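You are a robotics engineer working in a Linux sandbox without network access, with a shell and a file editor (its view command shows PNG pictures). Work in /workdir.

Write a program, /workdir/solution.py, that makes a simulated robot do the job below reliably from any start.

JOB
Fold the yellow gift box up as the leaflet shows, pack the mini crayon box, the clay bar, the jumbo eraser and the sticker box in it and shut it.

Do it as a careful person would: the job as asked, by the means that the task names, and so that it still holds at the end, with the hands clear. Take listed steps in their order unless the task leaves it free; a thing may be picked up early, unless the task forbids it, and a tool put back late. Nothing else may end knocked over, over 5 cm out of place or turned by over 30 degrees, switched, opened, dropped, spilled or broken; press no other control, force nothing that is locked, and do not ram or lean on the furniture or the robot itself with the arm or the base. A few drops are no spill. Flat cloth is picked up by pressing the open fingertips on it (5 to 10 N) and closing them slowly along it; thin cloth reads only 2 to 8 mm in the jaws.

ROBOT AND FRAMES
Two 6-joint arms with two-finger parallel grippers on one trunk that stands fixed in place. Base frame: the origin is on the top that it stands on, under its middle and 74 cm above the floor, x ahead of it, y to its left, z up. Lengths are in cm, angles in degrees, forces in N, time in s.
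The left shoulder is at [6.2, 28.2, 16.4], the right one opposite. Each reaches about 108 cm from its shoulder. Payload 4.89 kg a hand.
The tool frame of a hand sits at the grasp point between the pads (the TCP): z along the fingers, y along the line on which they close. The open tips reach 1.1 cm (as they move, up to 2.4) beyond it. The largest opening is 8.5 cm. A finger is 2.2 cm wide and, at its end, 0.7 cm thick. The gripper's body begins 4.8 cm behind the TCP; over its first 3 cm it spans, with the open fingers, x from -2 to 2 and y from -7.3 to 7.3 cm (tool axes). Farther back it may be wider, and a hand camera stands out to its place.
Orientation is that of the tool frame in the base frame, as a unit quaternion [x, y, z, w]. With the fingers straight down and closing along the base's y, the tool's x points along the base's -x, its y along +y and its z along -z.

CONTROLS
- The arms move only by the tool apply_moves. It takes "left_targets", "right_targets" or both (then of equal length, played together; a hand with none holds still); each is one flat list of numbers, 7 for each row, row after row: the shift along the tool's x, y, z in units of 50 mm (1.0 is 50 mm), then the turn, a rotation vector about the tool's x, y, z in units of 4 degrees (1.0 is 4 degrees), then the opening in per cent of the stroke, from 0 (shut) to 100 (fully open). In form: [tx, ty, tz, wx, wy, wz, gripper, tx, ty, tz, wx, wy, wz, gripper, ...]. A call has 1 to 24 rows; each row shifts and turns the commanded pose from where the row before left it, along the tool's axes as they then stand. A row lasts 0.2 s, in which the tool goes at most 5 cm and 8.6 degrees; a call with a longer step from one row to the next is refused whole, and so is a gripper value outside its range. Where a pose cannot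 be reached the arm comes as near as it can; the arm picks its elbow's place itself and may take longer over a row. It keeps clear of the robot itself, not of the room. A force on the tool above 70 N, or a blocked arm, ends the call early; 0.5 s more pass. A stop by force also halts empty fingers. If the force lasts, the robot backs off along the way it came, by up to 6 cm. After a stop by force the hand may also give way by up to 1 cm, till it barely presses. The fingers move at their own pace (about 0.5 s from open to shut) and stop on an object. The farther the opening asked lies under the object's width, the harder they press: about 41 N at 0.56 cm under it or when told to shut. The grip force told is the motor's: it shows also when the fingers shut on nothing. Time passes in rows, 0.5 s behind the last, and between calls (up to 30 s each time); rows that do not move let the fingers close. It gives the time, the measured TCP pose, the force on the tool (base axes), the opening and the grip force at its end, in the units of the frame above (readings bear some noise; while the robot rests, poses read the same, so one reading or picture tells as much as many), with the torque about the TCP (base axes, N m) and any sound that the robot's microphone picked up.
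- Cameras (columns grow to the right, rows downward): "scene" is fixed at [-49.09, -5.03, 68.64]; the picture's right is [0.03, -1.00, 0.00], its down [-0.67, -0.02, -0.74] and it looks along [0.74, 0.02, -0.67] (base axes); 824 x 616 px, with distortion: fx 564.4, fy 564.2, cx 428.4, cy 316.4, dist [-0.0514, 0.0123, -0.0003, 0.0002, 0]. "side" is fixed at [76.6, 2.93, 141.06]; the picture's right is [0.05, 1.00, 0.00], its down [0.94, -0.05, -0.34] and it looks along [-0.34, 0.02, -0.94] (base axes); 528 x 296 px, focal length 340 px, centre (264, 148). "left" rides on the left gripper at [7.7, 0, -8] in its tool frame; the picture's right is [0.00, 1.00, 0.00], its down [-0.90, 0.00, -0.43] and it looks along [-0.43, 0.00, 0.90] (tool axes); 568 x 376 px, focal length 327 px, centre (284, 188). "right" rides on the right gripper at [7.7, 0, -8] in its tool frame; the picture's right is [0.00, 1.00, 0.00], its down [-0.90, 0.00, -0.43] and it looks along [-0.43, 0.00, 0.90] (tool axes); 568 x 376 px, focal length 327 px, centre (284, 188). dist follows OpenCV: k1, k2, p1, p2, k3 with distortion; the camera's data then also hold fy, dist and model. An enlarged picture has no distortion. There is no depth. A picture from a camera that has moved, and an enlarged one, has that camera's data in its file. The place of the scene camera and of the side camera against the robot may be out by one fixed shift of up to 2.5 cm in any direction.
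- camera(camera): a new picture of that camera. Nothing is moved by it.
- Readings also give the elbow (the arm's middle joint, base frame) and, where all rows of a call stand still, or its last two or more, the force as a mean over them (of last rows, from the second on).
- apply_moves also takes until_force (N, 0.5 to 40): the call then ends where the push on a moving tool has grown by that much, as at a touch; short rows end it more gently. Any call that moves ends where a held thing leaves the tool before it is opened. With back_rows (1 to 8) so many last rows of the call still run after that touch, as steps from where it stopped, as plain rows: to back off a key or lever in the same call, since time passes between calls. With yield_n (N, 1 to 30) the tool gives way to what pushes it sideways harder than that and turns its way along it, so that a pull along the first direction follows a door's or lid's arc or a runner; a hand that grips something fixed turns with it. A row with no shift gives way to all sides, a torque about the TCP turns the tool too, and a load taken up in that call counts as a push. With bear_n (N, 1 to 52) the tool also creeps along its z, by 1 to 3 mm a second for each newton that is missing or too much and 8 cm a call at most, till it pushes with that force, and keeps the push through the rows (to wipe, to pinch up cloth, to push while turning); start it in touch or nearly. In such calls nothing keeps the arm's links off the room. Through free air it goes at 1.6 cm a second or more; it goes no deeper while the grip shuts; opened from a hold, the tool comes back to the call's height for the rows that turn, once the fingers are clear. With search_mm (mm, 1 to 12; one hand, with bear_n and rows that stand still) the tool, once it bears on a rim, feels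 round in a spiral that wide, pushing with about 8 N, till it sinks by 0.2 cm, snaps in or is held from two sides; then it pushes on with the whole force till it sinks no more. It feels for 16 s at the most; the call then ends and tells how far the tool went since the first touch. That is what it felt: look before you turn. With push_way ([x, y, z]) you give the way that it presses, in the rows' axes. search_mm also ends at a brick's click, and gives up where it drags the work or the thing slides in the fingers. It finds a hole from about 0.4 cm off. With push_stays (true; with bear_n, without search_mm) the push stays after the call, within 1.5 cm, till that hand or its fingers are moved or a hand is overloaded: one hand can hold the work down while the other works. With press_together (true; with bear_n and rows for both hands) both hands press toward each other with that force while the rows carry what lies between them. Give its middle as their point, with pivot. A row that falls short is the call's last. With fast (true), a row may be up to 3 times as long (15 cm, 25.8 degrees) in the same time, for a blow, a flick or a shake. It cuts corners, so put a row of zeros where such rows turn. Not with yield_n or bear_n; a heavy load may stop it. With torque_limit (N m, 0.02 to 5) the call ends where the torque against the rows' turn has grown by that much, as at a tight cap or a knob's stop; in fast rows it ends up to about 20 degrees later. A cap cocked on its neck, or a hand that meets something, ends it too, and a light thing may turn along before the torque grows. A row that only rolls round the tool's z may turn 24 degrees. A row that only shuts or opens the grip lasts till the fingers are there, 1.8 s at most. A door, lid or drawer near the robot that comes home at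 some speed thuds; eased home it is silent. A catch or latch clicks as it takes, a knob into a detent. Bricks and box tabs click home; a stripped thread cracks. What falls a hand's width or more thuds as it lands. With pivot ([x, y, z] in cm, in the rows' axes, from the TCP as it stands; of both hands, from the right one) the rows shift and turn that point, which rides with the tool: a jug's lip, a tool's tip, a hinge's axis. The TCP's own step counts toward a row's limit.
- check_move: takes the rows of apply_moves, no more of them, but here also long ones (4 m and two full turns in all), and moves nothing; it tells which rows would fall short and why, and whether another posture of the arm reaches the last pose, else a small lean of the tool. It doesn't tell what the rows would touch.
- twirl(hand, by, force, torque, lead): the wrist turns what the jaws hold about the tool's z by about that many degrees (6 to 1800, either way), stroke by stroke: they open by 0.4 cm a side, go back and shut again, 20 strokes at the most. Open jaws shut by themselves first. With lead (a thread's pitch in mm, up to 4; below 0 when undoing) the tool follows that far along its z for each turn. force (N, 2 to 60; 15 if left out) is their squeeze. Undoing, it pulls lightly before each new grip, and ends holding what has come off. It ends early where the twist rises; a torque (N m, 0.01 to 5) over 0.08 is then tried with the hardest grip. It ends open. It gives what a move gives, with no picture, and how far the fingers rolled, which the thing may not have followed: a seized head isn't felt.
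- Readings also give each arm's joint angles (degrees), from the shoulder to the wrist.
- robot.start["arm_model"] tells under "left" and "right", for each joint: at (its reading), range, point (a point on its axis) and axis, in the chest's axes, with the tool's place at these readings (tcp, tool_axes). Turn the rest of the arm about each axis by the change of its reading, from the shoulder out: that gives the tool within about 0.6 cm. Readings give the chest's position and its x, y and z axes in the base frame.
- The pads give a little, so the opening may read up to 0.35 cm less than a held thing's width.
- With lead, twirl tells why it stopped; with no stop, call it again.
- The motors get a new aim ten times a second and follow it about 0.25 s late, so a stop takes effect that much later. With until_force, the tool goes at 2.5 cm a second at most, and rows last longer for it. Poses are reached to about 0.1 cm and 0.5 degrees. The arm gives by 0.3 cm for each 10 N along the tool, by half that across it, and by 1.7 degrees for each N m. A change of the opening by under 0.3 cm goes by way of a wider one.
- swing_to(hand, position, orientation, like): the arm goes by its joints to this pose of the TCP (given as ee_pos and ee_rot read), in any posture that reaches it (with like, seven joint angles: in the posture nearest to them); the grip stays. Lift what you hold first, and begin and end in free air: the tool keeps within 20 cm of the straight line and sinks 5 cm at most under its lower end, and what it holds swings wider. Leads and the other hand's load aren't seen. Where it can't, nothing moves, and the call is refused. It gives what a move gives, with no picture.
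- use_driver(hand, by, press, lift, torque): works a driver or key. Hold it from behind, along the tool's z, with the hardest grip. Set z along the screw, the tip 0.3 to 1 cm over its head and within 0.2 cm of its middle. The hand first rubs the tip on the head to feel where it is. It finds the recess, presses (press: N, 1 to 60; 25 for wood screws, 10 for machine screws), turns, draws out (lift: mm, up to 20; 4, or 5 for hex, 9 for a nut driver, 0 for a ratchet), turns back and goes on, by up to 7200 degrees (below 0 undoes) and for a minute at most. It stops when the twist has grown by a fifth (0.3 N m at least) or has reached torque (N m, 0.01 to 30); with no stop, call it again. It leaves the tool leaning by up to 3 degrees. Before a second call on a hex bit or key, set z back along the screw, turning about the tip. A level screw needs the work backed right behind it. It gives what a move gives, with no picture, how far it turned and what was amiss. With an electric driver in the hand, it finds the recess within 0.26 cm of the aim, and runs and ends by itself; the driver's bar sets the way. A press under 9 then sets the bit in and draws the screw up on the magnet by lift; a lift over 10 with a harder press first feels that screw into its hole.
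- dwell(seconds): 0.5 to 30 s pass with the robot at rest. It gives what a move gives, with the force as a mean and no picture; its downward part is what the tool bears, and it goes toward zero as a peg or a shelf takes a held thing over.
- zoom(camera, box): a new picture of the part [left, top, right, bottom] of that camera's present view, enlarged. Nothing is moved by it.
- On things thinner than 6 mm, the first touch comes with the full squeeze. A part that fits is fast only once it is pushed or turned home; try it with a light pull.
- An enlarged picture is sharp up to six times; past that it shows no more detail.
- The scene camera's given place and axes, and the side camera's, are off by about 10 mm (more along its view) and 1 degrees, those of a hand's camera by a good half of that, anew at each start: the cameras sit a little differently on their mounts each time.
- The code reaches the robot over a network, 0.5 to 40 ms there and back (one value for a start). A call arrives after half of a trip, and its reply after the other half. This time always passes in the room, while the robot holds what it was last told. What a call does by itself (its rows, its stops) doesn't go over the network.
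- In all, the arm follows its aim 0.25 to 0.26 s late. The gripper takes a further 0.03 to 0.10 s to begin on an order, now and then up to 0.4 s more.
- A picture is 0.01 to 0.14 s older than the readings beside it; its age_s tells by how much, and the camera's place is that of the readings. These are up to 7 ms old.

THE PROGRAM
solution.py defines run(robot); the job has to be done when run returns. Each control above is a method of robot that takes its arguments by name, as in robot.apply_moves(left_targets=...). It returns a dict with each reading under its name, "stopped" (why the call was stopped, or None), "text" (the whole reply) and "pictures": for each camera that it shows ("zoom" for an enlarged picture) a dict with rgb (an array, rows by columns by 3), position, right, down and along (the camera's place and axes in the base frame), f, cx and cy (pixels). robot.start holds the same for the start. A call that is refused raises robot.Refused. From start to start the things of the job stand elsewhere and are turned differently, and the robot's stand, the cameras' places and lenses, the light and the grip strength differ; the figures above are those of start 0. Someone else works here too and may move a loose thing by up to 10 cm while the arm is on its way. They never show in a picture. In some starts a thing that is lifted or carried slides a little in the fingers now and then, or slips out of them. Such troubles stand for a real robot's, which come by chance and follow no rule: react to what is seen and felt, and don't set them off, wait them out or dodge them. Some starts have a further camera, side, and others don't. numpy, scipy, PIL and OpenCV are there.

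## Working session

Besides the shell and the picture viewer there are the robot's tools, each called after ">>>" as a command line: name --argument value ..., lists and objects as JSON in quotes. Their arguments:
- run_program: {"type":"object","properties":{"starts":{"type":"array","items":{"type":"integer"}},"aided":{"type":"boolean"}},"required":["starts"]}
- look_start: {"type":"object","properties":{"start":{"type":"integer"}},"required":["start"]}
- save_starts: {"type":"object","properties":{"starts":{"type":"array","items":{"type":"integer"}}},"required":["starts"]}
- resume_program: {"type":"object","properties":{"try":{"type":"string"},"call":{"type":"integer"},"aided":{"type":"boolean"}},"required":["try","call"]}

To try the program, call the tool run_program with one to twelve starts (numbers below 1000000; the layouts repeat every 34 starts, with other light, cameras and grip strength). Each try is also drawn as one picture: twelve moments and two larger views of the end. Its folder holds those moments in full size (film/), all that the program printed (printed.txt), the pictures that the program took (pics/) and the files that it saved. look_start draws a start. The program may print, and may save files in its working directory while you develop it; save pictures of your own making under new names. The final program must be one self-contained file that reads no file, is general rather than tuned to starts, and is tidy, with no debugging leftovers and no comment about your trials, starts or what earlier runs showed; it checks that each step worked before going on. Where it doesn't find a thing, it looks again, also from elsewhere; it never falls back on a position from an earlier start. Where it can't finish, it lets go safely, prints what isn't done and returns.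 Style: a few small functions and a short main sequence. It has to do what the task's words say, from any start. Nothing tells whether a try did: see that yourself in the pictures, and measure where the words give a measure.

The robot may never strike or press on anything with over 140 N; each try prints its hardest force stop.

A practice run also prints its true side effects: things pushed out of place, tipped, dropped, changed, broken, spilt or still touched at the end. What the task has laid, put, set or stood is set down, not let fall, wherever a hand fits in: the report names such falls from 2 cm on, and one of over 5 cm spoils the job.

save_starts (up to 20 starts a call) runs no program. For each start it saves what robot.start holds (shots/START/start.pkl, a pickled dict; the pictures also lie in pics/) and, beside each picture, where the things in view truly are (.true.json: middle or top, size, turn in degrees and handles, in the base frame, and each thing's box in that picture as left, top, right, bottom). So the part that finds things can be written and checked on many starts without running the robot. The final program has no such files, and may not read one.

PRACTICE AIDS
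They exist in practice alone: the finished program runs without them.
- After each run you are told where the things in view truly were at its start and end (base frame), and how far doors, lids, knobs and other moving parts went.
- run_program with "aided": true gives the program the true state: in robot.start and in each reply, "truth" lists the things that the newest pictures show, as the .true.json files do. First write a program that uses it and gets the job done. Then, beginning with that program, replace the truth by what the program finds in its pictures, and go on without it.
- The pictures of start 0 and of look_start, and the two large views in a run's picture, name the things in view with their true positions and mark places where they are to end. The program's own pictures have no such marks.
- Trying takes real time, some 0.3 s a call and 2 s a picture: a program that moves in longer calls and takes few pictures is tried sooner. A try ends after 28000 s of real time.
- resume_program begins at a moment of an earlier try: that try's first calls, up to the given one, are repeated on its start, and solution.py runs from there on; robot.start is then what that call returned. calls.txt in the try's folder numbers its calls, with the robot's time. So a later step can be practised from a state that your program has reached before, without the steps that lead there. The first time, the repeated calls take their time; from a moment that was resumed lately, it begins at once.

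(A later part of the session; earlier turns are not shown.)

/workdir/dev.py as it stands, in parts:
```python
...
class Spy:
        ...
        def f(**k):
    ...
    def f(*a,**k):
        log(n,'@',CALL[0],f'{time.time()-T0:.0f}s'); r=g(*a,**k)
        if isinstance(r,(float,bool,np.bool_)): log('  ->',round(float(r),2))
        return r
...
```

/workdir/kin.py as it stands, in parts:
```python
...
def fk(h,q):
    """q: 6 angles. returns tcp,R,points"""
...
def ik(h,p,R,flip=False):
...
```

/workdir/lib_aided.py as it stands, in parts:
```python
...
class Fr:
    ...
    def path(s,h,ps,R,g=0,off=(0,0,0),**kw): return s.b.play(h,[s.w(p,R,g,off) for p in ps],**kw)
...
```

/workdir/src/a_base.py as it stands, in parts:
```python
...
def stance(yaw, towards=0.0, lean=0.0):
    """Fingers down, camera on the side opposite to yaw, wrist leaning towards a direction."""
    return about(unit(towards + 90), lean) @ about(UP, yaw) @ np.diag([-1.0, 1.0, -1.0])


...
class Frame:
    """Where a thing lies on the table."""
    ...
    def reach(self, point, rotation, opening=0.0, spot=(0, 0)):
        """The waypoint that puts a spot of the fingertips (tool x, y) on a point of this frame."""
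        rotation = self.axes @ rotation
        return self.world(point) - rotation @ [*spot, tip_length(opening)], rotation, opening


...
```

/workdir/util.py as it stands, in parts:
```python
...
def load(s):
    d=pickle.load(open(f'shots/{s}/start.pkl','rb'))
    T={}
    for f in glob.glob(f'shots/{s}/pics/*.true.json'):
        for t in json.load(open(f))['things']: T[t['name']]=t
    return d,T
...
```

```bash
cd /workdir && ls runs/063_start135/pics | tail -30; cat mont.py; sed -n 168,178p runs/063_start135/calls.txt | cut -c1-300; for s in 133 109 114 115 127 108; do echo == $s; grep -A18 'lock the inner' runs/063_start$s/moves.txt | tail -11 | cut -c1-100; done
```

```text
210_right.json
210_right.png
211_left.json
211_left.png
218_right.json
218_right.png
230_scene.json
230_scene.png
231_right.json
231_right.png
232_left.json
232_left.png
239_right.json
239_right.png
251_scene.json
251_scene.png
252_right.json
252_right.png
253_left.json
253_left.png
260_right.json
260_right.png
272_scene.json
272_scene.png
273_right.json
273_right.png
274_left.json
274_left.png
281_right.json
281_right.png
import sys
from PIL import Image
d=sys.argv[1]; a=[Image.open(f'runs/{d}/pics/{n}.png').convert('RGB') for n in sys.argv[2:]]
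a=[i.resize((int(i.width*376/i.height),376)) for i in a]
n=3; rows=[a[i:i+n] for i in range(0,len(a),n)]
im=Image.new('RGB',(max(sum(i.width for i in r) for r in rows),376*len(rows)))
for k,r in enumerate(rows):
    x=0
    for i in r: im.paste(i,(x,376*k)); x+=i.width
im.save('/tmp/a.png')
168 300.4 s apply_moves
169 304.3 s apply_moves
170 306.2 s apply_moves
171 307.4 s apply_moves
172 308.8 s apply_moves
173 309.9 s apply_moves
174 310.9 s apply_moves
175 310.9 s camera
176 310.9 s camera
177 311.0 s camera
178 312.9 s apply_moves
== 133
181 t330 l 6 tip [6.25 3.35 0.9 ] F [ 5.2 -3.4  3.6] gap 3.8 
182 t331 l 3 tip [6.98 3.43 0.95] F [17.4  2.3  3.1] gap 1.97 
183 t333 l 2 tip [6.88 3.46 1.16] F [8.9 1.4 4.1] gap 1.39 
184 t334 l 3 tip [6.81 3.46 1.22] F [ 3.1  1.3 -0.3] gap 1.12 
185 t336 l 2 tip [6.78 3.43 1.2 ] F [4.8 0.4 1.5] gap 0.95 
186 t336 r 2 tip [-4.11  0.07  8.15] F [ 0.2 -0.1  0.9] gap 0.0 
187 t338 r 6 tip [ 6.77 -5.1   9.09] F [ 0.1  0.3 -0.6] gap 0.0 
188 t339 r 1 tip [ 6.65 -4.95  6.79] F [-0.2 -0.2  0.1] gap 0.0 
189 t340 r 7 tip [ 6.66 -5.06  5.86] F [0.4 0.4 1.2] gap 0.0 stopped in row 6 (right hand): the forc
190 t342 r 4 tip [ 6.66 -5.14  5.74] F [-3.6  1.7 14.1] gap 0.0 
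191 t343 l 2 tip [6.63 3.43 1.16] F [ 0.4  0.6 -0.4] gap 1.19 
== 109
192 t345 l 7 tip [6.26 3.41 1.08] F [ 2.9 -1.   4.9] gap 3.72 
193 t346 l 3 tip [6.72 3.44 1.11] F [5.7 0.5 5.2] gap 2.58 
194 t348 l 3 tip [6.82 3.49 1.22] F [14.8  3.3  3.3] gap 1.68 
195 t350 l 3 tip [6.86 3.54 1.31] F [9.  1.7 1.2] gap 1.03 
196 t350 l 2 tip [6.8  3.52 1.31] F [ 4.6  1.7 -1.6] gap 0.94 
197 t351 r 2 tip [-4.15  0.04  8.07] F [0.4 0.5 0.3] gap 0.0 
198 t353 r 6 tip [ 6.74 -5.05  9.27] F [0.8 0.5 0.1] gap 0.0 
199 t354 r 1 tip [ 6.72 -5.06  6.61] F [ 0.2 -0.4 -0.2] gap 0.0 
200 t355 r 7 tip [ 6.77 -5.04  5.84] F [-0.2 -0.6  2.4] gap 0.0 stopped in row 5 (right hand): the f
201 t357 r 4 tip [ 6.79 -5.02  5.74] F [ 0.2  1.  13.6] gap 0.0 
202 t358 l 2 tip [6.7  3.44 1.32] F [ 1.   0.5 -0.1] gap 1.25 
== 114
191 t339 l 7 tip [6.25 3.45 0.91] F [-1.9  0.9  3. ] gap 3.84 
192 t341 l 3 tip [6.79 3.49 0.76] F [-0.6 -0.  -3.2] gap 2.77 
193 t342 l 3 tip [6.74 3.47 0.96] F [ 9.4  1.4 -0.5] gap 1.99 
194 t344 l 3 tip [6.87 3.53 1.15] F [ 9.7  1.9 -2. ] gap 0.96 
195 t345 l 3 tip [6.88 3.53 1.05] F [-0.7 -0.5 -8.6] gap 0.96 
196 t346 r 2 tip [-3.92 -0.19  8.3 ] F [0.4 0.3 0.6] gap 0.01 
197 t348 r 6 tip [ 6.47 -4.88  9.05] F [ 0.3 -0.1 -0.2] gap 0.01 
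198 t348 r 1 tip [ 6.61 -5.13  6.76] F [ 0.5  0.3 -0.5] gap 0.01 
199 t350 r 7 tip [ 6.69 -5.07  6.4 ] F [ 0.3 -0.6  0.2] gap 0.01 stopped in row 4 (right hand): the 
200 t351 r 4 tip [ 6.74 -5.07  5.92] F [-2.  -1.5 15.6] gap 0.01 
201 t352 l 2 tip [6.95 3.57 1.24] F [1.5 0.7 1.5] gap 1.38 
== 115
181 t321 l 6 tip [6.42 3.49 1.05] F [0.9 0.  5.8] gap 3.79 
182 t323 l 3 tip [6.83 3.49 1.13] F [ 7.  -1.3  3.1] gap 2.62 
183 t324 l 2 tip [6.92 3.52 1.25] F [11.3  2.5  2. ] gap 1.81 
184 t325 l 3 tip [7.02 3.55 1.38] F [8.5 0.7 1.1] gap 1.05 
185 t326 l 2 tip [6.94 3.55 1.31] F [ 2.9  3.6 -0.6] gap 0.93 
186 t327 r 2 tip [-4.15  0.17  8.05] F [0.3 1.2 1.2] gap 0.01 
187 t329 r 6 tip [ 6.77 -4.87  8.34] F [0.7 0.2 0.1] gap 0.01 
188 t330 r 1 tip [ 6.71 -5.08  6.59] F [ 1.   0.  -0.3] gap 0.01 
189 t331 r 7 tip [ 6.69 -5.21  5.82] F [-0.2  0.3  1.5] gap 0.01 stopped in row 5 (right hand): the 
190 t332 r 4 tip [ 6.78 -5.2   5.79] F [-1.9  0.9 15.2] gap 0.01 
191 t334 l 2 tip [6.88 3.47 1.31] F [ 0.4  0.1 -0.8] gap 1.26 
== 127
170 t307 l 6 tip [6.33 3.6  1.06] F [5.9 0.1 2. ] gap 3.77 
171 t308 l 3 tip [6.93 3.67 1.17] F [15.1  3.5  8.1] gap 2.27 
172 t310 l 3 tip [6.99 3.69 1.27] F [13.4  4.   2.5] gap 1.37 
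173 t312 l 3 tip [6.82 3.65 1.42] F [4.8 2.5 0.5] gap 1.02 
174 t313 l 3 tip [6.84 3.7  1.31] F [3.  2.  0.9] gap 0.91 
175 t314 r 2 tip [-4.02 -0.01  8.11] F [-0.   0.8  0.2] gap 0.01 
176 t316 r 6 tip [ 6.76 -5.14  9.19] F [ 0.2 -0.9  0.4] gap 0.01 
177 t316 r 1 tip [ 6.71 -5.1   6.76] F [ 0.3 -0.1  0.4] gap 0.01 
178 t318 r 7 tip [ 6.76 -5.07  5.86] F [-0.  -0.2  0.9] gap 0.01 stopped in row 6 (right hand): the 
179 t319 r 4 tip [ 6.81 -5.05  5.77] F [-1.8 -1.5 14.8] gap 0.01 
180 t320 l 2 tip [6.79 3.67 1.3 ] F [ 0.2  0.1 -0.3] gap 1.22 
== 108
181 t326 l 7 tip [6.3  3.59 1.13] F [2.3 1.  3.9] gap 3.69 
182 t328 l 3 tip [7.03 3.61 1.19] F [17.   4.3  4.9] gap 1.76 
183 t329 l 3 tip [6.99 3.58 1.22] F [4.1 0.7 3.4] gap 1.38 
184 t330 l 3 tip [6.84 3.6  1.43] F [0.5 0.3 1.1] gap 0.99 
185 t331 l 2 tip [6.84 3.58 1.36] F [-0.5  4.   6.2] gap 0.92 
186 t332 r 2 tip [-3.99 -0.05  7.99] F [ 0.4 -1.1 -0.2] gap 0.0 
187 t334 r 6 tip [ 6.8  -5.11  9.56] F [ 0.8 -0.6 -0.1] gap 0.0 
188 t335 r 1 tip [ 6.6  -4.92  6.64] F [-0.3 -0.4 -0.2] gap 0.0 
189 t336 r 7 tip [ 6.65 -4.94  5.85] F [-0.2 -0.7  1.3] gap 0.0 stopped in row 5 (right hand): the f
190 t338 r 4 tip [ 6.66 -4.95  5.81] F [-2.4  2.  16. ] gap 0.0 
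191 t339 l 2 tip [6.78 3.54 1.34] F [-0.3  0.5  0.6] gap 1.22 
```

```bash
cd /workdir && ls runs/063_start135/pics | grep png | tr '\n' ' '; python mont.py 063_start135 209_scene 210_right 211_left 230_scene 231_right 232_left
```

```text
000_left.png 000_right.png 000_scene.png 000_side.png 004_right.png 008_right.png 011_right.png 015_right.png 027_right.png 031_right.png 046_right.png 060_right.png 074_right.png 077_right.png 082_right.png 108_right.png 134_right.png 161_right.png 194_right.png 209_scene.png 210_right.png 211_left.png 218_right.png 230_scene.png 231_right.png 232_left.png 239_right.png 251_scene.png 252_right.png 253_left.png 260_right.png 272_scene.png 273_right.png 274_left.png 281_right.png 
```

View /tmp/a.png

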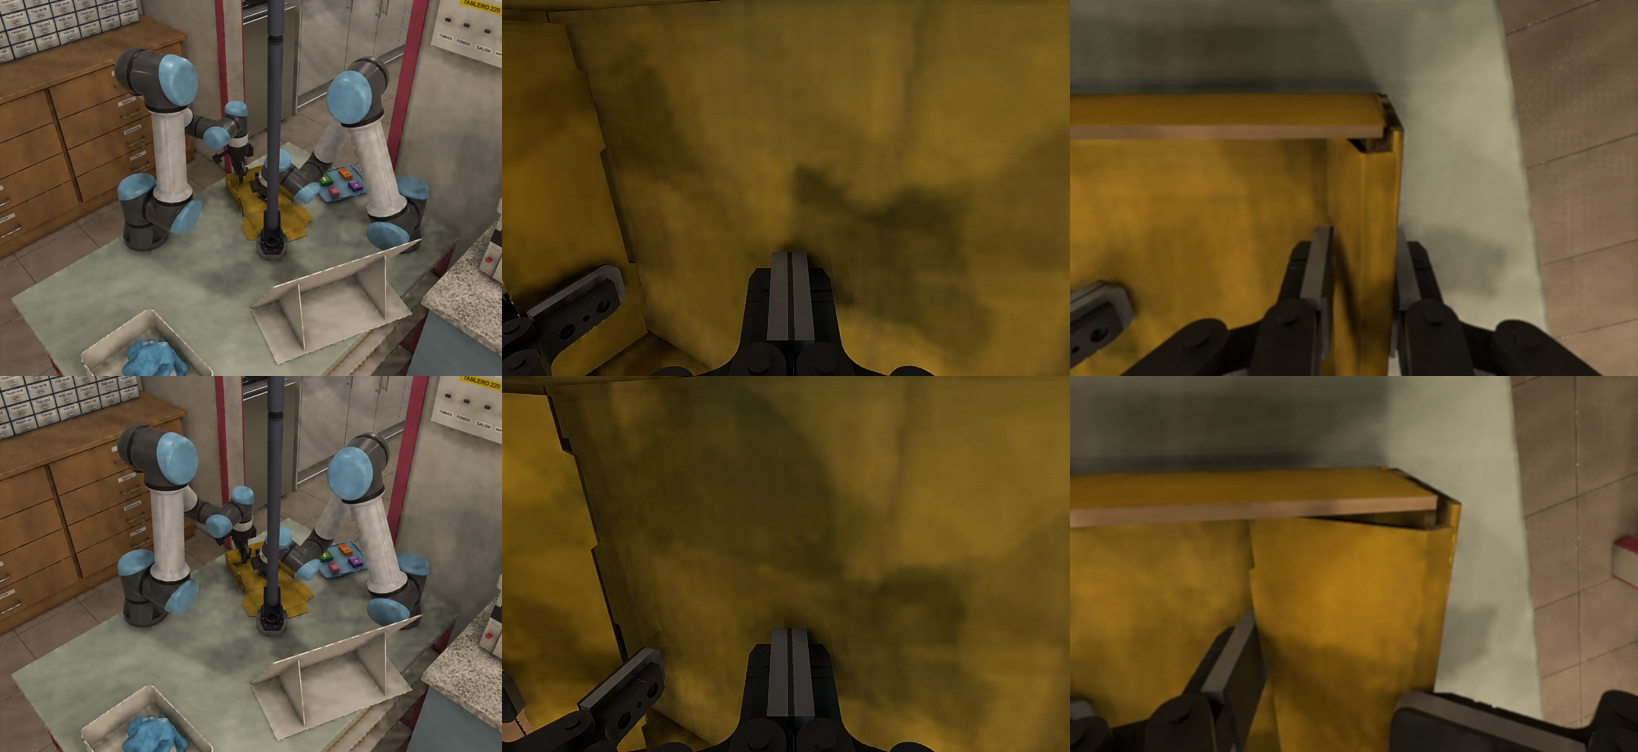

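```bash
cd /workdir && python - <<'P'
import pickle,glob
for s in (28,31,36,0):
    d=pickle.load(open(f'shots/{s}/start.pkl','rb'))
    print(s,d['right_ee_pos'],d['right_elbow'],d['right_joint angles'])
for j in d['arm_model']['right']['joints'] if 'joints' in d['arm_model']['right'] else d['arm_model']['right']: print(j)
from PIL import Image
a=[Image.open(f).convert('RGB') for f in ('shots/28/pics/000_scene.png','shots/36/pics/000_scene.png','runs/063_start104/pics/000_scene.png')]
a=[i.resize((int(i.width*420/i.height),420)) for i in a]
im=Image.new('RGB',(sum(i.width for i in a),420));x=0
for i in a: im.paste(i,(x,0));x+=i.width
im.save('/tmp/a.png')
P
cat kin.py
```

```text
28 [38.59, -4.38, 34.23] [24.37, -4.65, 22.54] [-115.3, -81.6, 0.0, 57.7, -23.9, 90.0, -115.3]
31 [38.57, -4.6, 34.26] [24.59, -4.14, 22.41] [-115.4, -81.7, 0.0, 58.1, -23.6, 90.0, -115.4]
36 [55.01, -11.04, 21.25] [36.1, -11.94, 14.36] [-134.4, -92.7, 0.0, 55.1, -37.6, 90.0, -134.4]
0 [63.59, -35.85, 29.9] [13.39, -42.35, 58.17] [-7.3, 10.0, 0.0, 86.1, 96.1, 90.0, -7.3]
at
range
point
axis
slides
tcp
tool_axes
import numpy as np
from scipy.spatial.transform import Rotation as Rot
def _r(v,a): return Rot.from_rotvec(np.array(v,float)*np.radians(a)).as_matrix()
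LIM=np.array([[-170,170],[-95,112],[2,164],[-66,273],[-170,170],[-175,175]],float)
# left arm at zero: upper arm up, forearm up ; right arm is the mirror image in y
def fk(h,q):
    """q: 6 angles. returns tcp,R,points"""
    q1,q2,q3,q4,q5,q6=q
    A=_r([0,0,-1],q1); b=np.array([6,42,16.4])
    sh=b+A@[0,-13.8,0]; B=A@_r([0,1,0],q2)
    e0=sh+B@[0,0,42.5]; e1=e0+A@[0,13.1,0]; C=B@_r([0,1,0],q3)
    w1=e1+C@[0,0,39.2]; w2=w1+A@[0,-12.7,0]; D=C@_r([0,-1,0],q4)
    w3=w2+D@[10,0,0]; E=D@_r([1,0,0],q5-90); F=E@_r([0,0,1],q6)
    R=F@np.diag([-1.,1,-1]); fl=w3+R[:,2]*10; tcp=w3+R[:,2]*24.2
    P=np.array([b,sh,e0,e1,w1,w2,w3,fl,tcp])
    if h=='right':
        M=np.diag([1.,-1,1]); P=P@M; R=M@R@M
    return P[-1],R,P
def ik(h,p,R,flip=False):
    p=np.array(p,float)
    if h=='right':
        M=np.diag([1.,-1,1]); p=M@p; R=M@R@M
    w=p-R[:,2]*24.2-[6,42,16.4]; r=np.hypot(w[0],w[1]); off=13.4
    if r<off+1e-6: return None
    a=np.arctan2(w[1],w[0])+np.arcsin(off/r)
    A=_r([0,0,1],np.degrees(a)); F=A.T@R@np.diag([-1.,1,-1]); z=F[:,2]
    t=np.arcsin(np.clip(-z[1],-1,1)); pit=np.arctan2(z[0],z[2])
    if flip: t=np.pi-t; pit+=np.pi
    q5=(np.degrees(t)+90+180)%360-180
    D=_r([0,1,0],np.degrees(pit)); G=(D@_r([1,0,0],np.degrees(t))).T@F; q6=np.degrees(np.arctan2(G[1,0],G[0,0]))
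    u=A.T@w-D@[10,0,0]; L=np.hypot(u[0],u[2]); c=(L*L-42.5**2-39.2**2)/(2*42.5*39.2)
    if abs(c)>1: return None
    q3=np.arccos(c); q2=np.arctan2(u[0],u[2])-np.arctan2(39.2*np.sin(q3),42.5+39.2*np.cos(q3))
    q4=(np.degrees(q2+q3-pit)+76)%360-76
    return np.array([-np.degrees(a),np.degrees(q2),np.degrees(q3),q4,q5,q6])
if __name__=='__main__':
    from util import *
    np.set_printoptions(precision=2,suppress=True)
    for s in range(3):
        d,T=load(s)
        for h in('left','right'):
            q=np.delete(d['arm_model'][h]['at'],2); p,R,P=fk(h,q)
            print(p-d[h+'_ee_pos'],(P[3]-d[h+'_elbow']),ik(h,d[h+'_ee_pos'],Rot.from_quat(d[h+'_ee_rot']).as_matrix())-q)
    print(ik('right',[38.94,-6.3,28.06],Rot.from_quat([0.952, 0.306, -0.001, -0.002]).as_matrix()))
```

View /tmp/a.png

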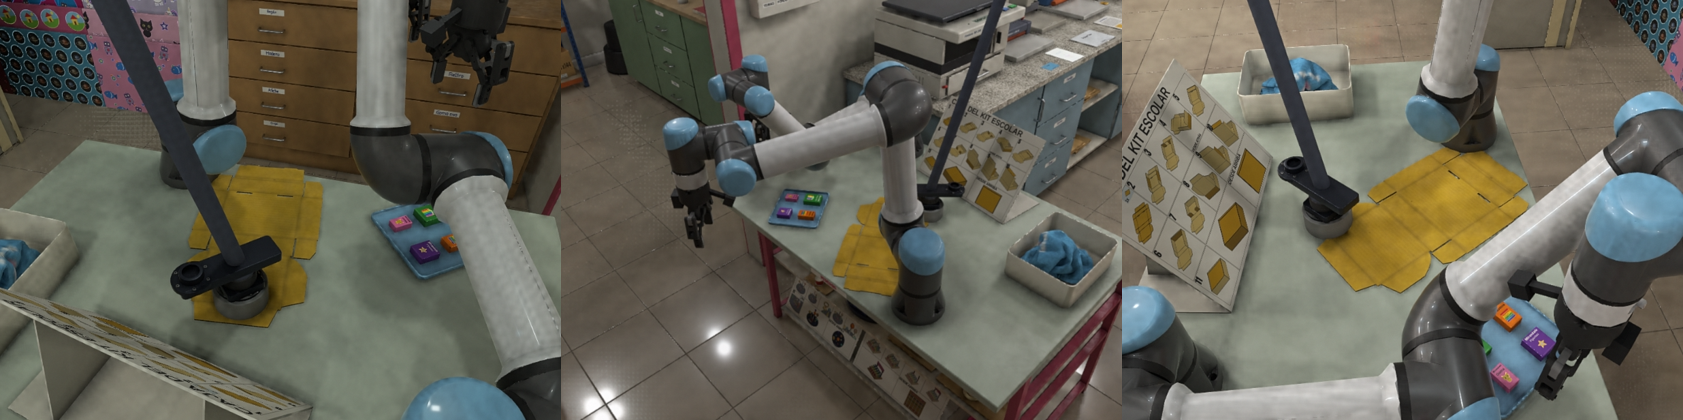

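```bash
cd /workdir && grep -B2 -A14 'lock the inner' runs/063_start114/log.txt | head -24 | cut -c1-200; grep -A9 'lock the inner' runs/063_start114/moves.txt | grep ' l ' | cut -c1-130; for s in 115 127 133 109; do echo == $s; grep -A14 'fold the tuck' runs/063_start$s/moves.txt | grep ' l ' | head -9 | cut -c1-170; done
```

```text
  dwell 142 [3.2, 5.7, 2.2] [-3.3, -4.3, 24.6]
 find 151 lid [29.28  6.57 27.85] err [-0.08 -0.11] -0.1 F=51 I=32 Lbe=-10 Ls=81 Rbe=-12 Rfe=81 Rs=82 T=9 
* lock the inner wall @ 151 257s
roll_inner_wall @ 155 261s
FAIL ['lock_inner_wall:674', 'roll_inner_wall:660', 'need:26'] Trouble('the inner wall jams on an ear')
## fail [29.3, 6.7, 0.1] 28.0 0 F=90 I=100 Lbe=-10 Lfe=91 Ls=82 Rbe=-12 Rfe=91 Rs=82 T=19
 find 167 lid [29.28  6.61 27.9 ] err [-0.06 -0.07] -0.1 F=51 I=50 Lbe=-10 Ls=82 Rbe=-12 Rfe=81 Rs=82 T=9 
* lock the inner wall @ 167 282s
roll_inner_wall @ 171 286s
FAIL ['lock_inner_wall:674', 'roll_inner_wall:660', 'need:26'] Trouble('the inner wall jams on an ear')
## fail [29.4, 6.8, 0.1] 28.0 0 F=89 I=106 Lbe=-10 Lfe=90 Ls=83 Rbe=-12 Rfe=90 Rs=83 T=21
 find 183 lid [29.27  6.64 27.79] err [-0.05 -0.04] -0.2 F=51 I=57 Lbe=-10 Ls=83 Rbe=-12 Rfe=82 Rs=83 T=9 
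* lock the inner wall @ 183 306s
roll_inner_wall @ 187 310s
  !! 208 t360 ['heard: click, click']
 find 219 lid [29.41  6.68 28.04] err [ 0.   -0.02] 0.0 F=89 I=96 Lbe=-10 Ls=89 Rbe=-12 Rfe=90 Rs=89 T=83 
 sees [-0.14]  F=89 I=96 Lbe=-10 Ls=89 Rbe=-12 Rfe=90 Rs=89 T=83
* fold in the back ears @ 219 362s
fold_ear @ 224 369s
  dwell 229 [-1.9, 2.5, 22.5] [0.1, 1.0, -0.4]
fold_ear @ 230 385s
  dwell 236 [-0.7, 0.2, 25.4] [-0.1, -1.2, -0.7]
 find 243 lid [29.58  6.66 28.03] err [-0.03 -0.02] 0.0 F=89 I=96 Lbe=89 Lfe=90 Ls=89 Rbe=92 Rfe=90 Rs=89 T=83 
 sees [-0.13 -0.15]  F=89 I=96 Lbe=89 Lfe=90 Ls=89 Rbe=92 Rfe=90 Rs=89 T=83
156 t280 l 6 tip [14.    3.55 10.44] F [ 1.  -0.6  0.5] gap 4.31 
157 t286 l 24 tip [6.97 3.21 6.31] F [1.7 0.8 0.5] gap 4.31 
158 t290 l 18 tip [6.49 3.13 3.57] F [-1.3 -0.7  6.4] gap 4.43 stopped in row 16 (left hand): the force on the tool changed by as 
162 t291 l 3 tip [ 6.33  3.23 13.55] F [0.6 0.3 0.1] gap 4.35 
172 t304 l 6 tip [14.23  3.36  9.9 ] F [ 0.1 -0.2  0.1] gap 4.36 
173 t309 l 24 tip [6.8  3.66 6.36] F [ 1.2 -0.7  0.7] gap 4.35 
174 t313 l 17 tip [6.23 3.6  3.19] F [-0.3  0.7  6.6] gap 4.39 stopped in row 17 (left hand): the force on the tool changed by as 
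178 t315 l 3 tip [ 6.16  3.52 13.76] F [ 0.6 -0.3 -1.3] gap 4.33 
188 t328 l 6 tip [14.16  3.25  9.88] F [ 0.5 -1.2 -1.3] gap 4.33 
189 t333 l 24 tip [6.58 3.52 6.01] F [ 2.  -0.1  0.1] gap 4.37 
190 t337 l 17 tip [6.49 3.47 1.96] F [-6.4  1.9 17.4] gap 4.64 
191 t339 l 7 tip [6.25 3.45 0.91] F [-1.9  0.9  3. ] gap 3.84 
192 t341 l 3 tip [6.79 3.49 0.76] F [-0.6 -0.  -3.2] gap 2.77 
== 115
290 t532 l 8 tip [-31.43   1.99  16.9 ] F [-0.7 -0.6  0.2] gap 0.0 
291 t534 l 6 tip [-31.53   1.91   1.02] F [ 0.2 -0.5  0.1] gap 0.0 
292 t536 l 5 tip [-30.96   2.04   0.12] F [ 0.8 -0.1 -0.4] gap 0.0 
293 t537 l 2 tip [-30.6   2.    0. ] F [-0.3 -0.7  3.5] gap 0.0 
294 t538 l 5 tip [-30.21   2.01   0.04] F [ 0.7 -1.   0.6] gap 0.0 stopped in row 5 (left hand): the force on the tool passed its limit at 70 N (the readings are from aft
298 t540 l 5 tip [-30.29   1.85  21.94] F [-0.1 -0.5 -1.1] gap 0.0 
304 t548 l 2 tip [-31.51   2.02  17.03] F [ 0.1 -0.4 -0.1] gap 0.0 
305 t549 l 6 tip [-31.33   2.03   1.05] F [-0.1 -0.7  0.6] gap 0.0 
306 t551 l 5 tip [-30.93   2.02   0.1 ] F [-0.3 -0.  -0.1] gap 0.0 
== 127
279 t519 l 8 tip [-31.69   2.18  16.87] F [-0.4  0.6  1. ] gap 0.0 
280 t521 l 6 tip [-31.25   1.91   1.09] F [-0.7  0.  -1.1] gap 0.0 
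281 t522 l 5 tip [-31.     2.03   0.05] F [ 1.1  1.  -0.9] gap 0.0 
282 t524 l 3 tip [-30.6    1.97   0.01] F [-0.2  0.6  2. ] gap 0.0 
283 t525 l 5 tip [-30.13   1.98   0.01] F [-4.3 -0.8  5. ] gap 0.0 
284 t526 l 3 tip [-30.12   1.98   0.01] F [-13.6   1.1   7.9] gap 0.0 
285 t530 l 14 tip [-27.45   2.02   3.24] F [-2.5 -0.5  0.3] gap 0.0 
286 t531 l 3 tip [-30.96   2.06   2.03] F [-0.2 -1.  -0.2] gap 0.0 
287 t533 l 8 tip [-30.92   1.91   0.08] F [-0.2 -0.9 -0.6] gap 0.0 
== 133
290 t540 l 8 tip [-31.75   2.22  17.05] F [ 0.6 -0.1  0.1] gap 0.01 
291 t542 l 6 tip [-31.17   1.53   0.82] F [-0.6  1.  -0.2] gap 0.01 
292 t544 l 5 tip [-31.18   2.19   0.19] F [ 0.5  0.3 -0.5] gap 0.01 
293 t545 l 4 tip [-30.63   2.02   0.02] F [0.2 0.2 0.1] gap 0.01 
294 t546 l 5 tip [-30.19   2.04   0.01] F [-14.1  -0.4   7. ] gap 0.01 
295 t550 l 14 tip [-27.55   2.07   3.23] F [-3.5  0.4  1. ] gap 0.01 
296 t551 l 3 tip [-31.02   2.05   1.84] F [-0.7 -0.6  0.5] gap 0.01 
297 t554 l 14 tip [-25.49   1.96   2.9 ] F [-4.5  1.4  0. ] gap 0.01 
299 t563 l 5 tip [-28.23   2.02   2.01] F [ 0.1  0.4 -0.5] gap 0.01 
== 109
301 t558 l 8 tip [-31.54   1.93  16.99] F [-1.1  0.2 -0.5] gap 0.01 
302 t559 l 6 tip [-31.33   1.91   1.09] F [-0.6  0.4  0.2] gap 0.01 
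303 t561 l 5 tip [-31.02   1.95   0.07] F [ 0.6 -0.7 -0.5] gap 0.01 
304 t562 l 3 tip [-30.59   2.06  -0.  ] F [-1.2  0.1  4.3] gap 0.01 
305 t564 l 5 tip [-30.2    2.05   0.01] F [-9.4  1.5  3. ] gap 0.01 
306 t567 l 14 tip [-27.64   1.98   3.61] F [-3.9  1.1  2.8] gap 0.01 
307 t568 l 3 tip [-31.07   2.08   1.94] F [ 0.3 -0.5  0.4] gap 0.01 
308 t571 l 14 tip [-25.66   1.95   2.94] F [-3.2 -0.9  0.6] gap 0.01 
310 t580 l 5 tip [-28.47   1.94   2.01] F [-0.7 -0.3 -0.3] gap 0.01 
```

```bash
cd /workdir && grep -A22 'fold the tuck' runs/063_start127/moves.txt | grep ' l ' | sed -n 9,14p | cut -c1-400; grep '!!' runs/063_start{115,127}/log.txt runs/058_start132/log.txt | cut -c1-330; grep -h 'limit at 70' runs/063_start115/moves.txt; cat runs/063_start115/printed.txt | tail -12 | cut -c1-300; python - <<'P'
import numpy as np
from kin import *
import sys
sys.path.insert(0,'/workdir')
exec(open('src/a_base.py').read())
np.set_printoptions(precision=1,suppress=True)
box=Frame(42,-1.5,-25)
for u in (-30.3,-29.1,-28.6):
    p,R,_=box.reach([u,2,0],stance(0),0,(-1.1,0))
    q=ik('left',p,R); print(p,q); print(fk('left',q)[2]); print('cam',p+R@[9,0,-8])
P
```

```text
287 t533 l 8 tip [-30.92   1.91   0.08] F [-0.2 -0.9 -0.6] gap 0.0 
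288 t534 l 3 tip [-30.51   1.98  -0.  ] F [-1.4  0.9  2.9] gap 0.0 
289 t535 l 15 tip [-30.01   2.02  -0.  ] F [ 0.6 -0.7  1.3] gap 0.0 stopped in row 3 (left hand): the force on the tool passed its limit at 70 N (the readings are from after the stop); the commanded pose is now the measured one
293 t537 l 5 tip [-30.15   2.18  21.91] F [-0.6  0.6  0.2] gap 0.0 
299 t545 l 2 tip [-31.33   2.01  16.99] F [ 0.4 -0.   0.5] gap 0.0 
300 t546 l 6 tip [-31.56   1.94   1.15] F [0.2 0.5 0.3] gap 0.0 
runs/063_start115/log.txt:  !! 191 t334 ['heard: click, click']
runs/063_start115/log.txt:  !! 294 t538 ['stopped in row 5 (left hand): the force on the tool passed its limit at 70 N (the readings are from after the stop); the commanded pose is now the measured one']
runs/063_start127/log.txt:  !! 180 t320 ['heard: click, click']
runs/063_start127/log.txt:  !! 289 t535 ['stopped in row 3 (left hand): the force on the tool passed its limit at 70 N (the readings are from after the stop); the commanded pose is now the measured one']
runs/058_start132/log.txt:  !! 191 t337 ['heard: click, click']
runs/058_start132/log.txt:  !! 294 t541 ['stopped in row 4 (left hand): the force on the tool passed its limit at 70 N (the readings are from after the stop); the commanded pose is now the measured one']
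294 t538 l 5 tip [-30.21   2.01   0.04] F [ 0.7 -1.   0.6] gap 0.0 stopped in row 5 (left hand): the force on the tool passed its limit at 70 N (the readings are from after the stop); the commanded pose is now the measured one
Trouble: the left hand was stopped (stopped in row 5 (left hand): the force on the tool passed its limit at 70 N (the readings are from after the stop); the commanded pose is now the measured one).
The box is folded, packed and shut.
[14.4 13.6  2.4] [ 46.7  -8.8 153.  144.2  90.   21.7]
[[ 6.  42.  16.4]
 [-4.  32.5 16.4]
 [-8.5 37.2 58.4]
 [ 1.  46.2 58.4]
 [16.8 29.6 26.6]
 [ 7.5 20.9 26.6]
 [14.4 13.6 26.6]
 [14.4 13.6 16.6]
 [14.4 13.6  2.4]]
cam [ 6.2 17.4 10.4]
[15.5 13.1  2.4] [ 45.7  -7.2 151.9 144.6  90.   20.7]
[[ 6.  42.  16.4]
 [-3.9 32.4 16.4]
 [-7.6 36.2 58.6]
 [ 1.8 45.3 58.6]
 [17.6 29.1 26.6]
 [ 8.5 20.2 26.6]
 [15.5 13.1 26.6]
 [15.5 13.1 16.6]
 [15.5 13.1  2.4]]
cam [ 7.3 16.9 10.4]
[15.9 12.9  2.4] [ 45.4  -6.6 151.4 144.8  90.   20.4]
[[ 6.  42.  16.4]
 [-3.8 32.3 16.4]
 [-7.3 35.8 58.6]
 [ 2.1 45.  58.6]
 [17.9 28.9 26.6]
 [ 8.9 20.  26.6]
 [15.9 12.9 26.6]
 [15.9 12.9 16.6]
 [15.9 12.9  2.4]]
cam [ 7.8 16.7 10.4]
```

```bash
cd /workdir && ls runs/063_start115; for f in runs/063_start115/*.txt runs/063_start115/*.json; do grep -H -i -e hardest -e 'force stop' $f | cut -c1-300; done; sed -n 292,296p runs/063_start115/calls.txt; grep -h -A8 -e 'raise the .* side wall' -e 'flap of the lid' runs/063_start1{15,27,33,09}/moves.txt | grep -e 'tip \[.* -\?0\.0\?[0-9 ]\?\]' | head -30 | cut -c1-80
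```

```text
calls.txt
film
film.png
log.txt
moves.txt
pics
printed.txt
solution.py
states.txt
292 535.5 s apply_moves
293 536.6 s apply_moves
294 538.0 s apply_moves
295 538.0 s camera
296 538.0 s camera
78 t121 r 8 tip [ -0.1  -25.31  17.73] F [0.3 0.1 0.1] gap 0.01 
79 t126 l 22 tip [-0.03  1.67  9.13] F [0.2 0.7 0.6] gap 0.0 
80 t127 l 3 tip [0.01 1.59 1.24] F [ 0.1 -0.   0.8] gap 0.0 
83 t132 r 8 tip [ -0.51 -15.78   8.83] F [ 0.7  0.  -0.1] gap 0.01 
84 t133 r 3 tip [ -0.51 -15.6    1.06] F [ 0.5  0.3 -0.5] gap 0.01 
85 t135 r 5 tip [ -0.52 -15.28   0.19] F [ 0.   0.  -0.2] gap 0.01 
99 t164 r 8 tip [ -0.09 -25.11  17.72] F [ 0.4  0.7 -0.4] gap 0.01 
100 t166 r 6 tip [ 0.03 -1.77  9.04] F [-0.3  0.6 -0.1] gap 0.01 
101 t167 r 3 tip [ 0.   -1.47  1.26] F [-0.2  0.6  0.1] gap 0.01 
102 t169 r 7 tip [-0.04 -1.52  0.46] F [0.5 0.2 0.4] gap 0.01 stopped in row 5 (
104 t172 l 6 tip [-0.61 15.72  9.03] F [0.  0.5 0. ] gap 0.0 
105 t173 l 3 tip [-0.37 15.84  1.1 ] F [ 0.7 -0.4 -0.5] gap 0.0 
106 t174 l 5 tip [-0.54 15.14  0.04] F [-0.1  0.2 -0.1] gap 0.0 
244 t437 r 8 tip [  5.19 -15.64  17.42] F [ 0.6  0.7 -0.2] gap 0.02 
245 t441 l 16 tip [-20.61   2.12  17.27] F [-0.1 -0.5 -0.7] gap 0.0 
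247 t444 l 7 tip [-20.85   2.22   0.66] F [ 0.7 -0.5  0.1] gap 0.0 stopped in ro
249 t447 r 6 tip [-19.86 -14.46  17.08] F [-0.1 -0.   0. ] gap 0.02 
250 t449 r 6 tip [-20.26 -14.34   0.91] F [-0.5 -0.  -0.1] gap 0.02 
251 t450 r 5 tip [-20.02 -13.95   0.11] F [-0.   0.3 -0.6] gap 0.02 
265 t483 r 13 tip [-17.46  -2.1   17.17] F [-0.8  0.4  0.3] gap 0.02 
266 t485 r 6 tip [-17.34  -1.77   1.25] F [ 0.6 -0.3  0.6] gap 0.02 
269 t490 l 8 tip [-20.13  14.32  17.02] F [ 0.3 -0.5  0.6] gap 0.0 
270 t492 l 6 tip [-19.83  14.49   0.88] F [ 0.2 -0.2 -0.4] gap 0.0 
271 t493 l 5 tip [-20.03  13.94   0.19] F [-0.2  0.  -0.2] gap 0.0 
272 t494 l 2 tip [-19.99  13.6   -0.02] F [ 0.1 -0.5  1. ] gap 0.0 
67 t106 r 9 tip [ -4.1  -26.75  17.57] F [0.2 0.7 0.1] gap 0.01 
69 t112 l 3 tip [-0.12  1.68  1.28] F [ 0.1 -0.  -0.1] gap 0.01 
72 t117 r 8 tip [ -0.55 -15.66   8.96] F [ 0.7 -0.7  0.1] gap 0.01 
73 t118 r 3 tip [ -0.55 -15.78   0.92] F [0.3 0.5 0.8] gap 0.01 
74 t120 r 5 tip [ -0.38 -15.24   0.23] F [-0.9  0.   0.6] gap 0.01 grep: runs/063_start115/*.json: No such file or directory
```

```bash
cd /workdir && grep -h '## fail' runs/063_start{115,127}/log.txt runs/058_start132/log.txt; grep -A9 'fold the tuck' runs/058_start132/moves.txt | grep ' l ' | cut -c1-100; ls runs/063_start127/pics | grep -e left -e scene | grep png | tr '\n' ' '; ls runs/063_start115/pics | grep -e left -e scene | grep png | tr '\n' ' '; python - <<'P'
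import re,glob
# vertical / horizontal forces at the first meeting with each flap's edge
for d in sorted(glob.glob('runs/063_start*')):
    step='';out=[];L=open(d+'/moves.txt').read().split('\n')
    for i,l in enumerate(L):
        if l[:1]=='*': step=l[2:]
        m=re.match(r'\d+ t\d+ \w (\d+) tip \[(.*?)\] F \[(.*?)\]',l)
        if m:
            t=[float(x) for x in m[2].split()];f=[float(x) for x in m[3].split()]
            if abs(t[2])<.11 and any(k in step for k in('side wall','flap','tuck','front wall')) and abs(f[2])>1.5: out.append(f"{step.split()[2][:2]}{step.split()[-1][:1]}:{f[2]:.0f}")
    print(d[-3:],*out)
P
```

```text
## fail [40.9, -0.8, 4.7] -25.0 39 B=39 Lbe=90 Lw=90 Ls=90 Rbe=90 Rw=92 Rs=90 T=93
## fail [41.0, -1.1, 4.7] -25.0 39 B=39 Lbe=89 Lw=92 Ls=90 Tk=32 Rbe=90 Rw=94 Rs=89 T=90
## fail [41.0, -0.7, 4.7] -25.0 39 B=39 Lbe=90 Lw=93 Ls=90 Rbe=88 Rw=92 Rs=89 T=84
290 t536 l 8 tip [-31.47   2.14  16.93] F [-0.3  0.3  0.6] gap 0.02 
291 t537 l 6 tip [-31.31   1.88   1.11] F [-0.1 -0.4  0.1] gap 0.02 
292 t539 l 5 tip [-31.14   1.96  -0.  ] F [ 0.1 -1.3  2.1] gap 0.02 
293 t540 l 3 tip [-30.74   2.01   0.01] F [-1.9  2.   7.9] gap 0.02 
294 t541 l 5 tip [-30.5    1.92  -0.01] F [ 0.8  0.2 -0.5] gap 0.02 stopped in row 4 (left hand): th
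304 t550 l 1 tip [-31.33   2.03  17.09] F [-0.3 -0.3 -0.1] gap 0.02 
305 t552 l 6 tip [-31.59   2.08   0.92] F [0.5 0.  0.2] gap 0.02 
306 t553 l 5 tip [-30.78   1.88   0.11] F [-0.   0.3 -0.9] gap 0.02 
307 t554 l 2 tip [-30.64   1.88   0.02] F [0.3 0.4 2.3] gap 0.02 
308 t556 l 5 tip [-30.21   1.93  -0.  ] F [-8.1 -2.5  5.1] gap 0.02 
000_left.png 000_scene.png 333_scene.png 335_left.png 000_left.png 000_scene.png 340_scene.png 342_left.png 104
108 riw:3 lew:3 lew:4 ril:6 tut:2
109 riw:2 lew:4 lew:2 ril:3 ril:2 lel:2 tut:4 tut:3
114 riw:4 lew:4 ril:2 ril:5 lel:2 tut:6
115 riw:4 lew:2 lew:3 ril:2 ril:3 tut:4 tut:5 tut:6
127 riw:3 lew:7 ril:3 ril:4 lel:2 tut:2 tut:5 tut:8 tut:3 tut:6
133 lew:7 ril:4 ril:4 tut:7
135 riw:2 riw:2 lew:4 lew:4
```

```bash
cd /workdir && for s in 108 109 114 115 127 133 135; do echo == $s; awk '/^\* raise the right side/,/^\* lock/' runs/063_start$s/log.txt | grep -e ' find' | sed 's/.*\] *-\?[0-9.]* //' ; grep -A10 'lock the inner' runs/063_start$s/moves.txt | grep ' l ' | sed -n 2,3p | cut -c1-70; done
```

```text
== 108
Lbe=-8 Lfe=-8 Ls=84 
Lbe=-8 Lfe=-8 Ls=84 Rbe=-11 Rfe=-11 Rs=86 
Lbe=-8 Ls=82 Rbe=-11 Rfe=81 Rs=85 
F=48 I=4 Lbe=-8 Ls=82 Rbe=-11 Rfe=81 Rs=82 T=38 
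179 t321 l 24 tip [6.76 3.61 6.  ] F [0.5 1.7 1.2] gap 4.35 
180 t325 l 17 tip [6.56 3.53 1.5 ] F [-1.3 -0.9  3.8] gap 4.35 
== 109
Lbe=-9 Ls=85 
Lbe=-9 Ls=85 Rbe=-12 Rfe=-12 Rs=86 
Lbe=-9 Ls=83 Rbe=-12 Rfe=83 Rs=85 
F=49 I=2 Lbe=-9 Ls=82 Rbe=-12 Rfe=83 Rs=83 T=41 
190 t339 l 24 tip [7.01 3.51 6.23] F [0.2 0.8 1.6] gap 4.3 
191 t343 l 18 tip [6.48 3.38 1.38] F [-2.1 -0.8  2.3] gap 4.37 
== 114
Lbe=-10 Lfe=-10 Ls=85 
Lbe=-10 Lfe=-10 Ls=85 Rbe=-12 Rfe=-12 Rs=86 
Lbe=-10 Ls=84 Rbe=-12 Rfe=81 Rs=85 
F=51 I=32 Lbe=-10 Ls=81 Rbe=-12 Rfe=81 Rs=82 T=9 
157 t286 l 24 tip [6.97 3.21 6.31] F [1.7 0.8 0.5] gap 4.31 
158 t290 l 18 tip [6.49 3.13 3.57] F [-1.3 -0.7  6.4] gap 4.43 stopped
== 115
Lbe=-9 Ls=85 
Lbe=-9 Ls=85 Rbe=-10 Rfe=-10 Rs=85 
Lbe=-9 Ls=84 Rbe=-10 Rfe=82 Rs=84 
F=50 I=3 Lbe=-9 Ls=82 Rbe=-10 Rfe=82 Rs=82 T=39 
179 t316 l 24 tip [6.72 3.47 6.01] F [0.4 0.2 0.7] gap 4.31 
180 t320 l 17 tip [6.68 3.45 1.43] F [-1.4 -0.2  3.9] gap 4.38 
== 127
Lbe=-12 Lfe=-12 Ls=86 
Lbe=-12 Lfe=-12 Ls=86 Rbe=-11 Rfe=-11 Rs=85 
Lbe=-12 Ls=84 Rbe=-11 Rfe=83 Rs=84 
F=50 I=4 Lbe=-12 Ls=82 Rbe=-11 Rfe=83 Rs=82 T=36 
168 t302 l 24 tip [6.65 3.6  6.1 ] F [ 0.4 -0.8  1.1] gap 4.29 
169 t306 l 17 tip [6.52 3.62 1.43] F [-2.4  0.5  2.8] gap 4.3 
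== 133
Lbe=-12 Lfe=-12 Ls=86 
Lbe=-12 Lfe=-12 Ls=86 Rbe=-12 Rfe=-12 Rs=86 
Lbe=-12 Ls=84 Rbe=-12 Rfe=84 Rs=84 
F=50 I=2 Lbe=-12 Ls=83 Rbe=-12 Rfe=84 Rs=83 T=40 
179 t324 l 24 tip [6.98 3.57 6.01] F [ 1.3 -0.4  0.8] gap 4.3 
180 t328 l 18 tip [6.45 3.41 1.29] F [-0.7  0.7  3. ] gap 4.38 
== 135
Lbe=-11 Lfe=-11 Ls=86 
Lbe=-11 Lfe=-11 Ls=86 Rbe=-10 Rfe=-10 Rs=85 
Lbe=-11 Ls=84 Rbe=-10 Rfe=83 Rs=83 
F=50 I=3 Lbe=-11 Ls=83 Rbe=-10 Rfe=83 Rs=82 T=39 
168 t300 l 24 tip [6.44 3.45 6.18] F [0.4 1.1 0.4] gap 4.31 
169 t304 l 17 tip [6.34 3.47 1.61] F [-1.2 -1.   3.6] gap 4.34 
```

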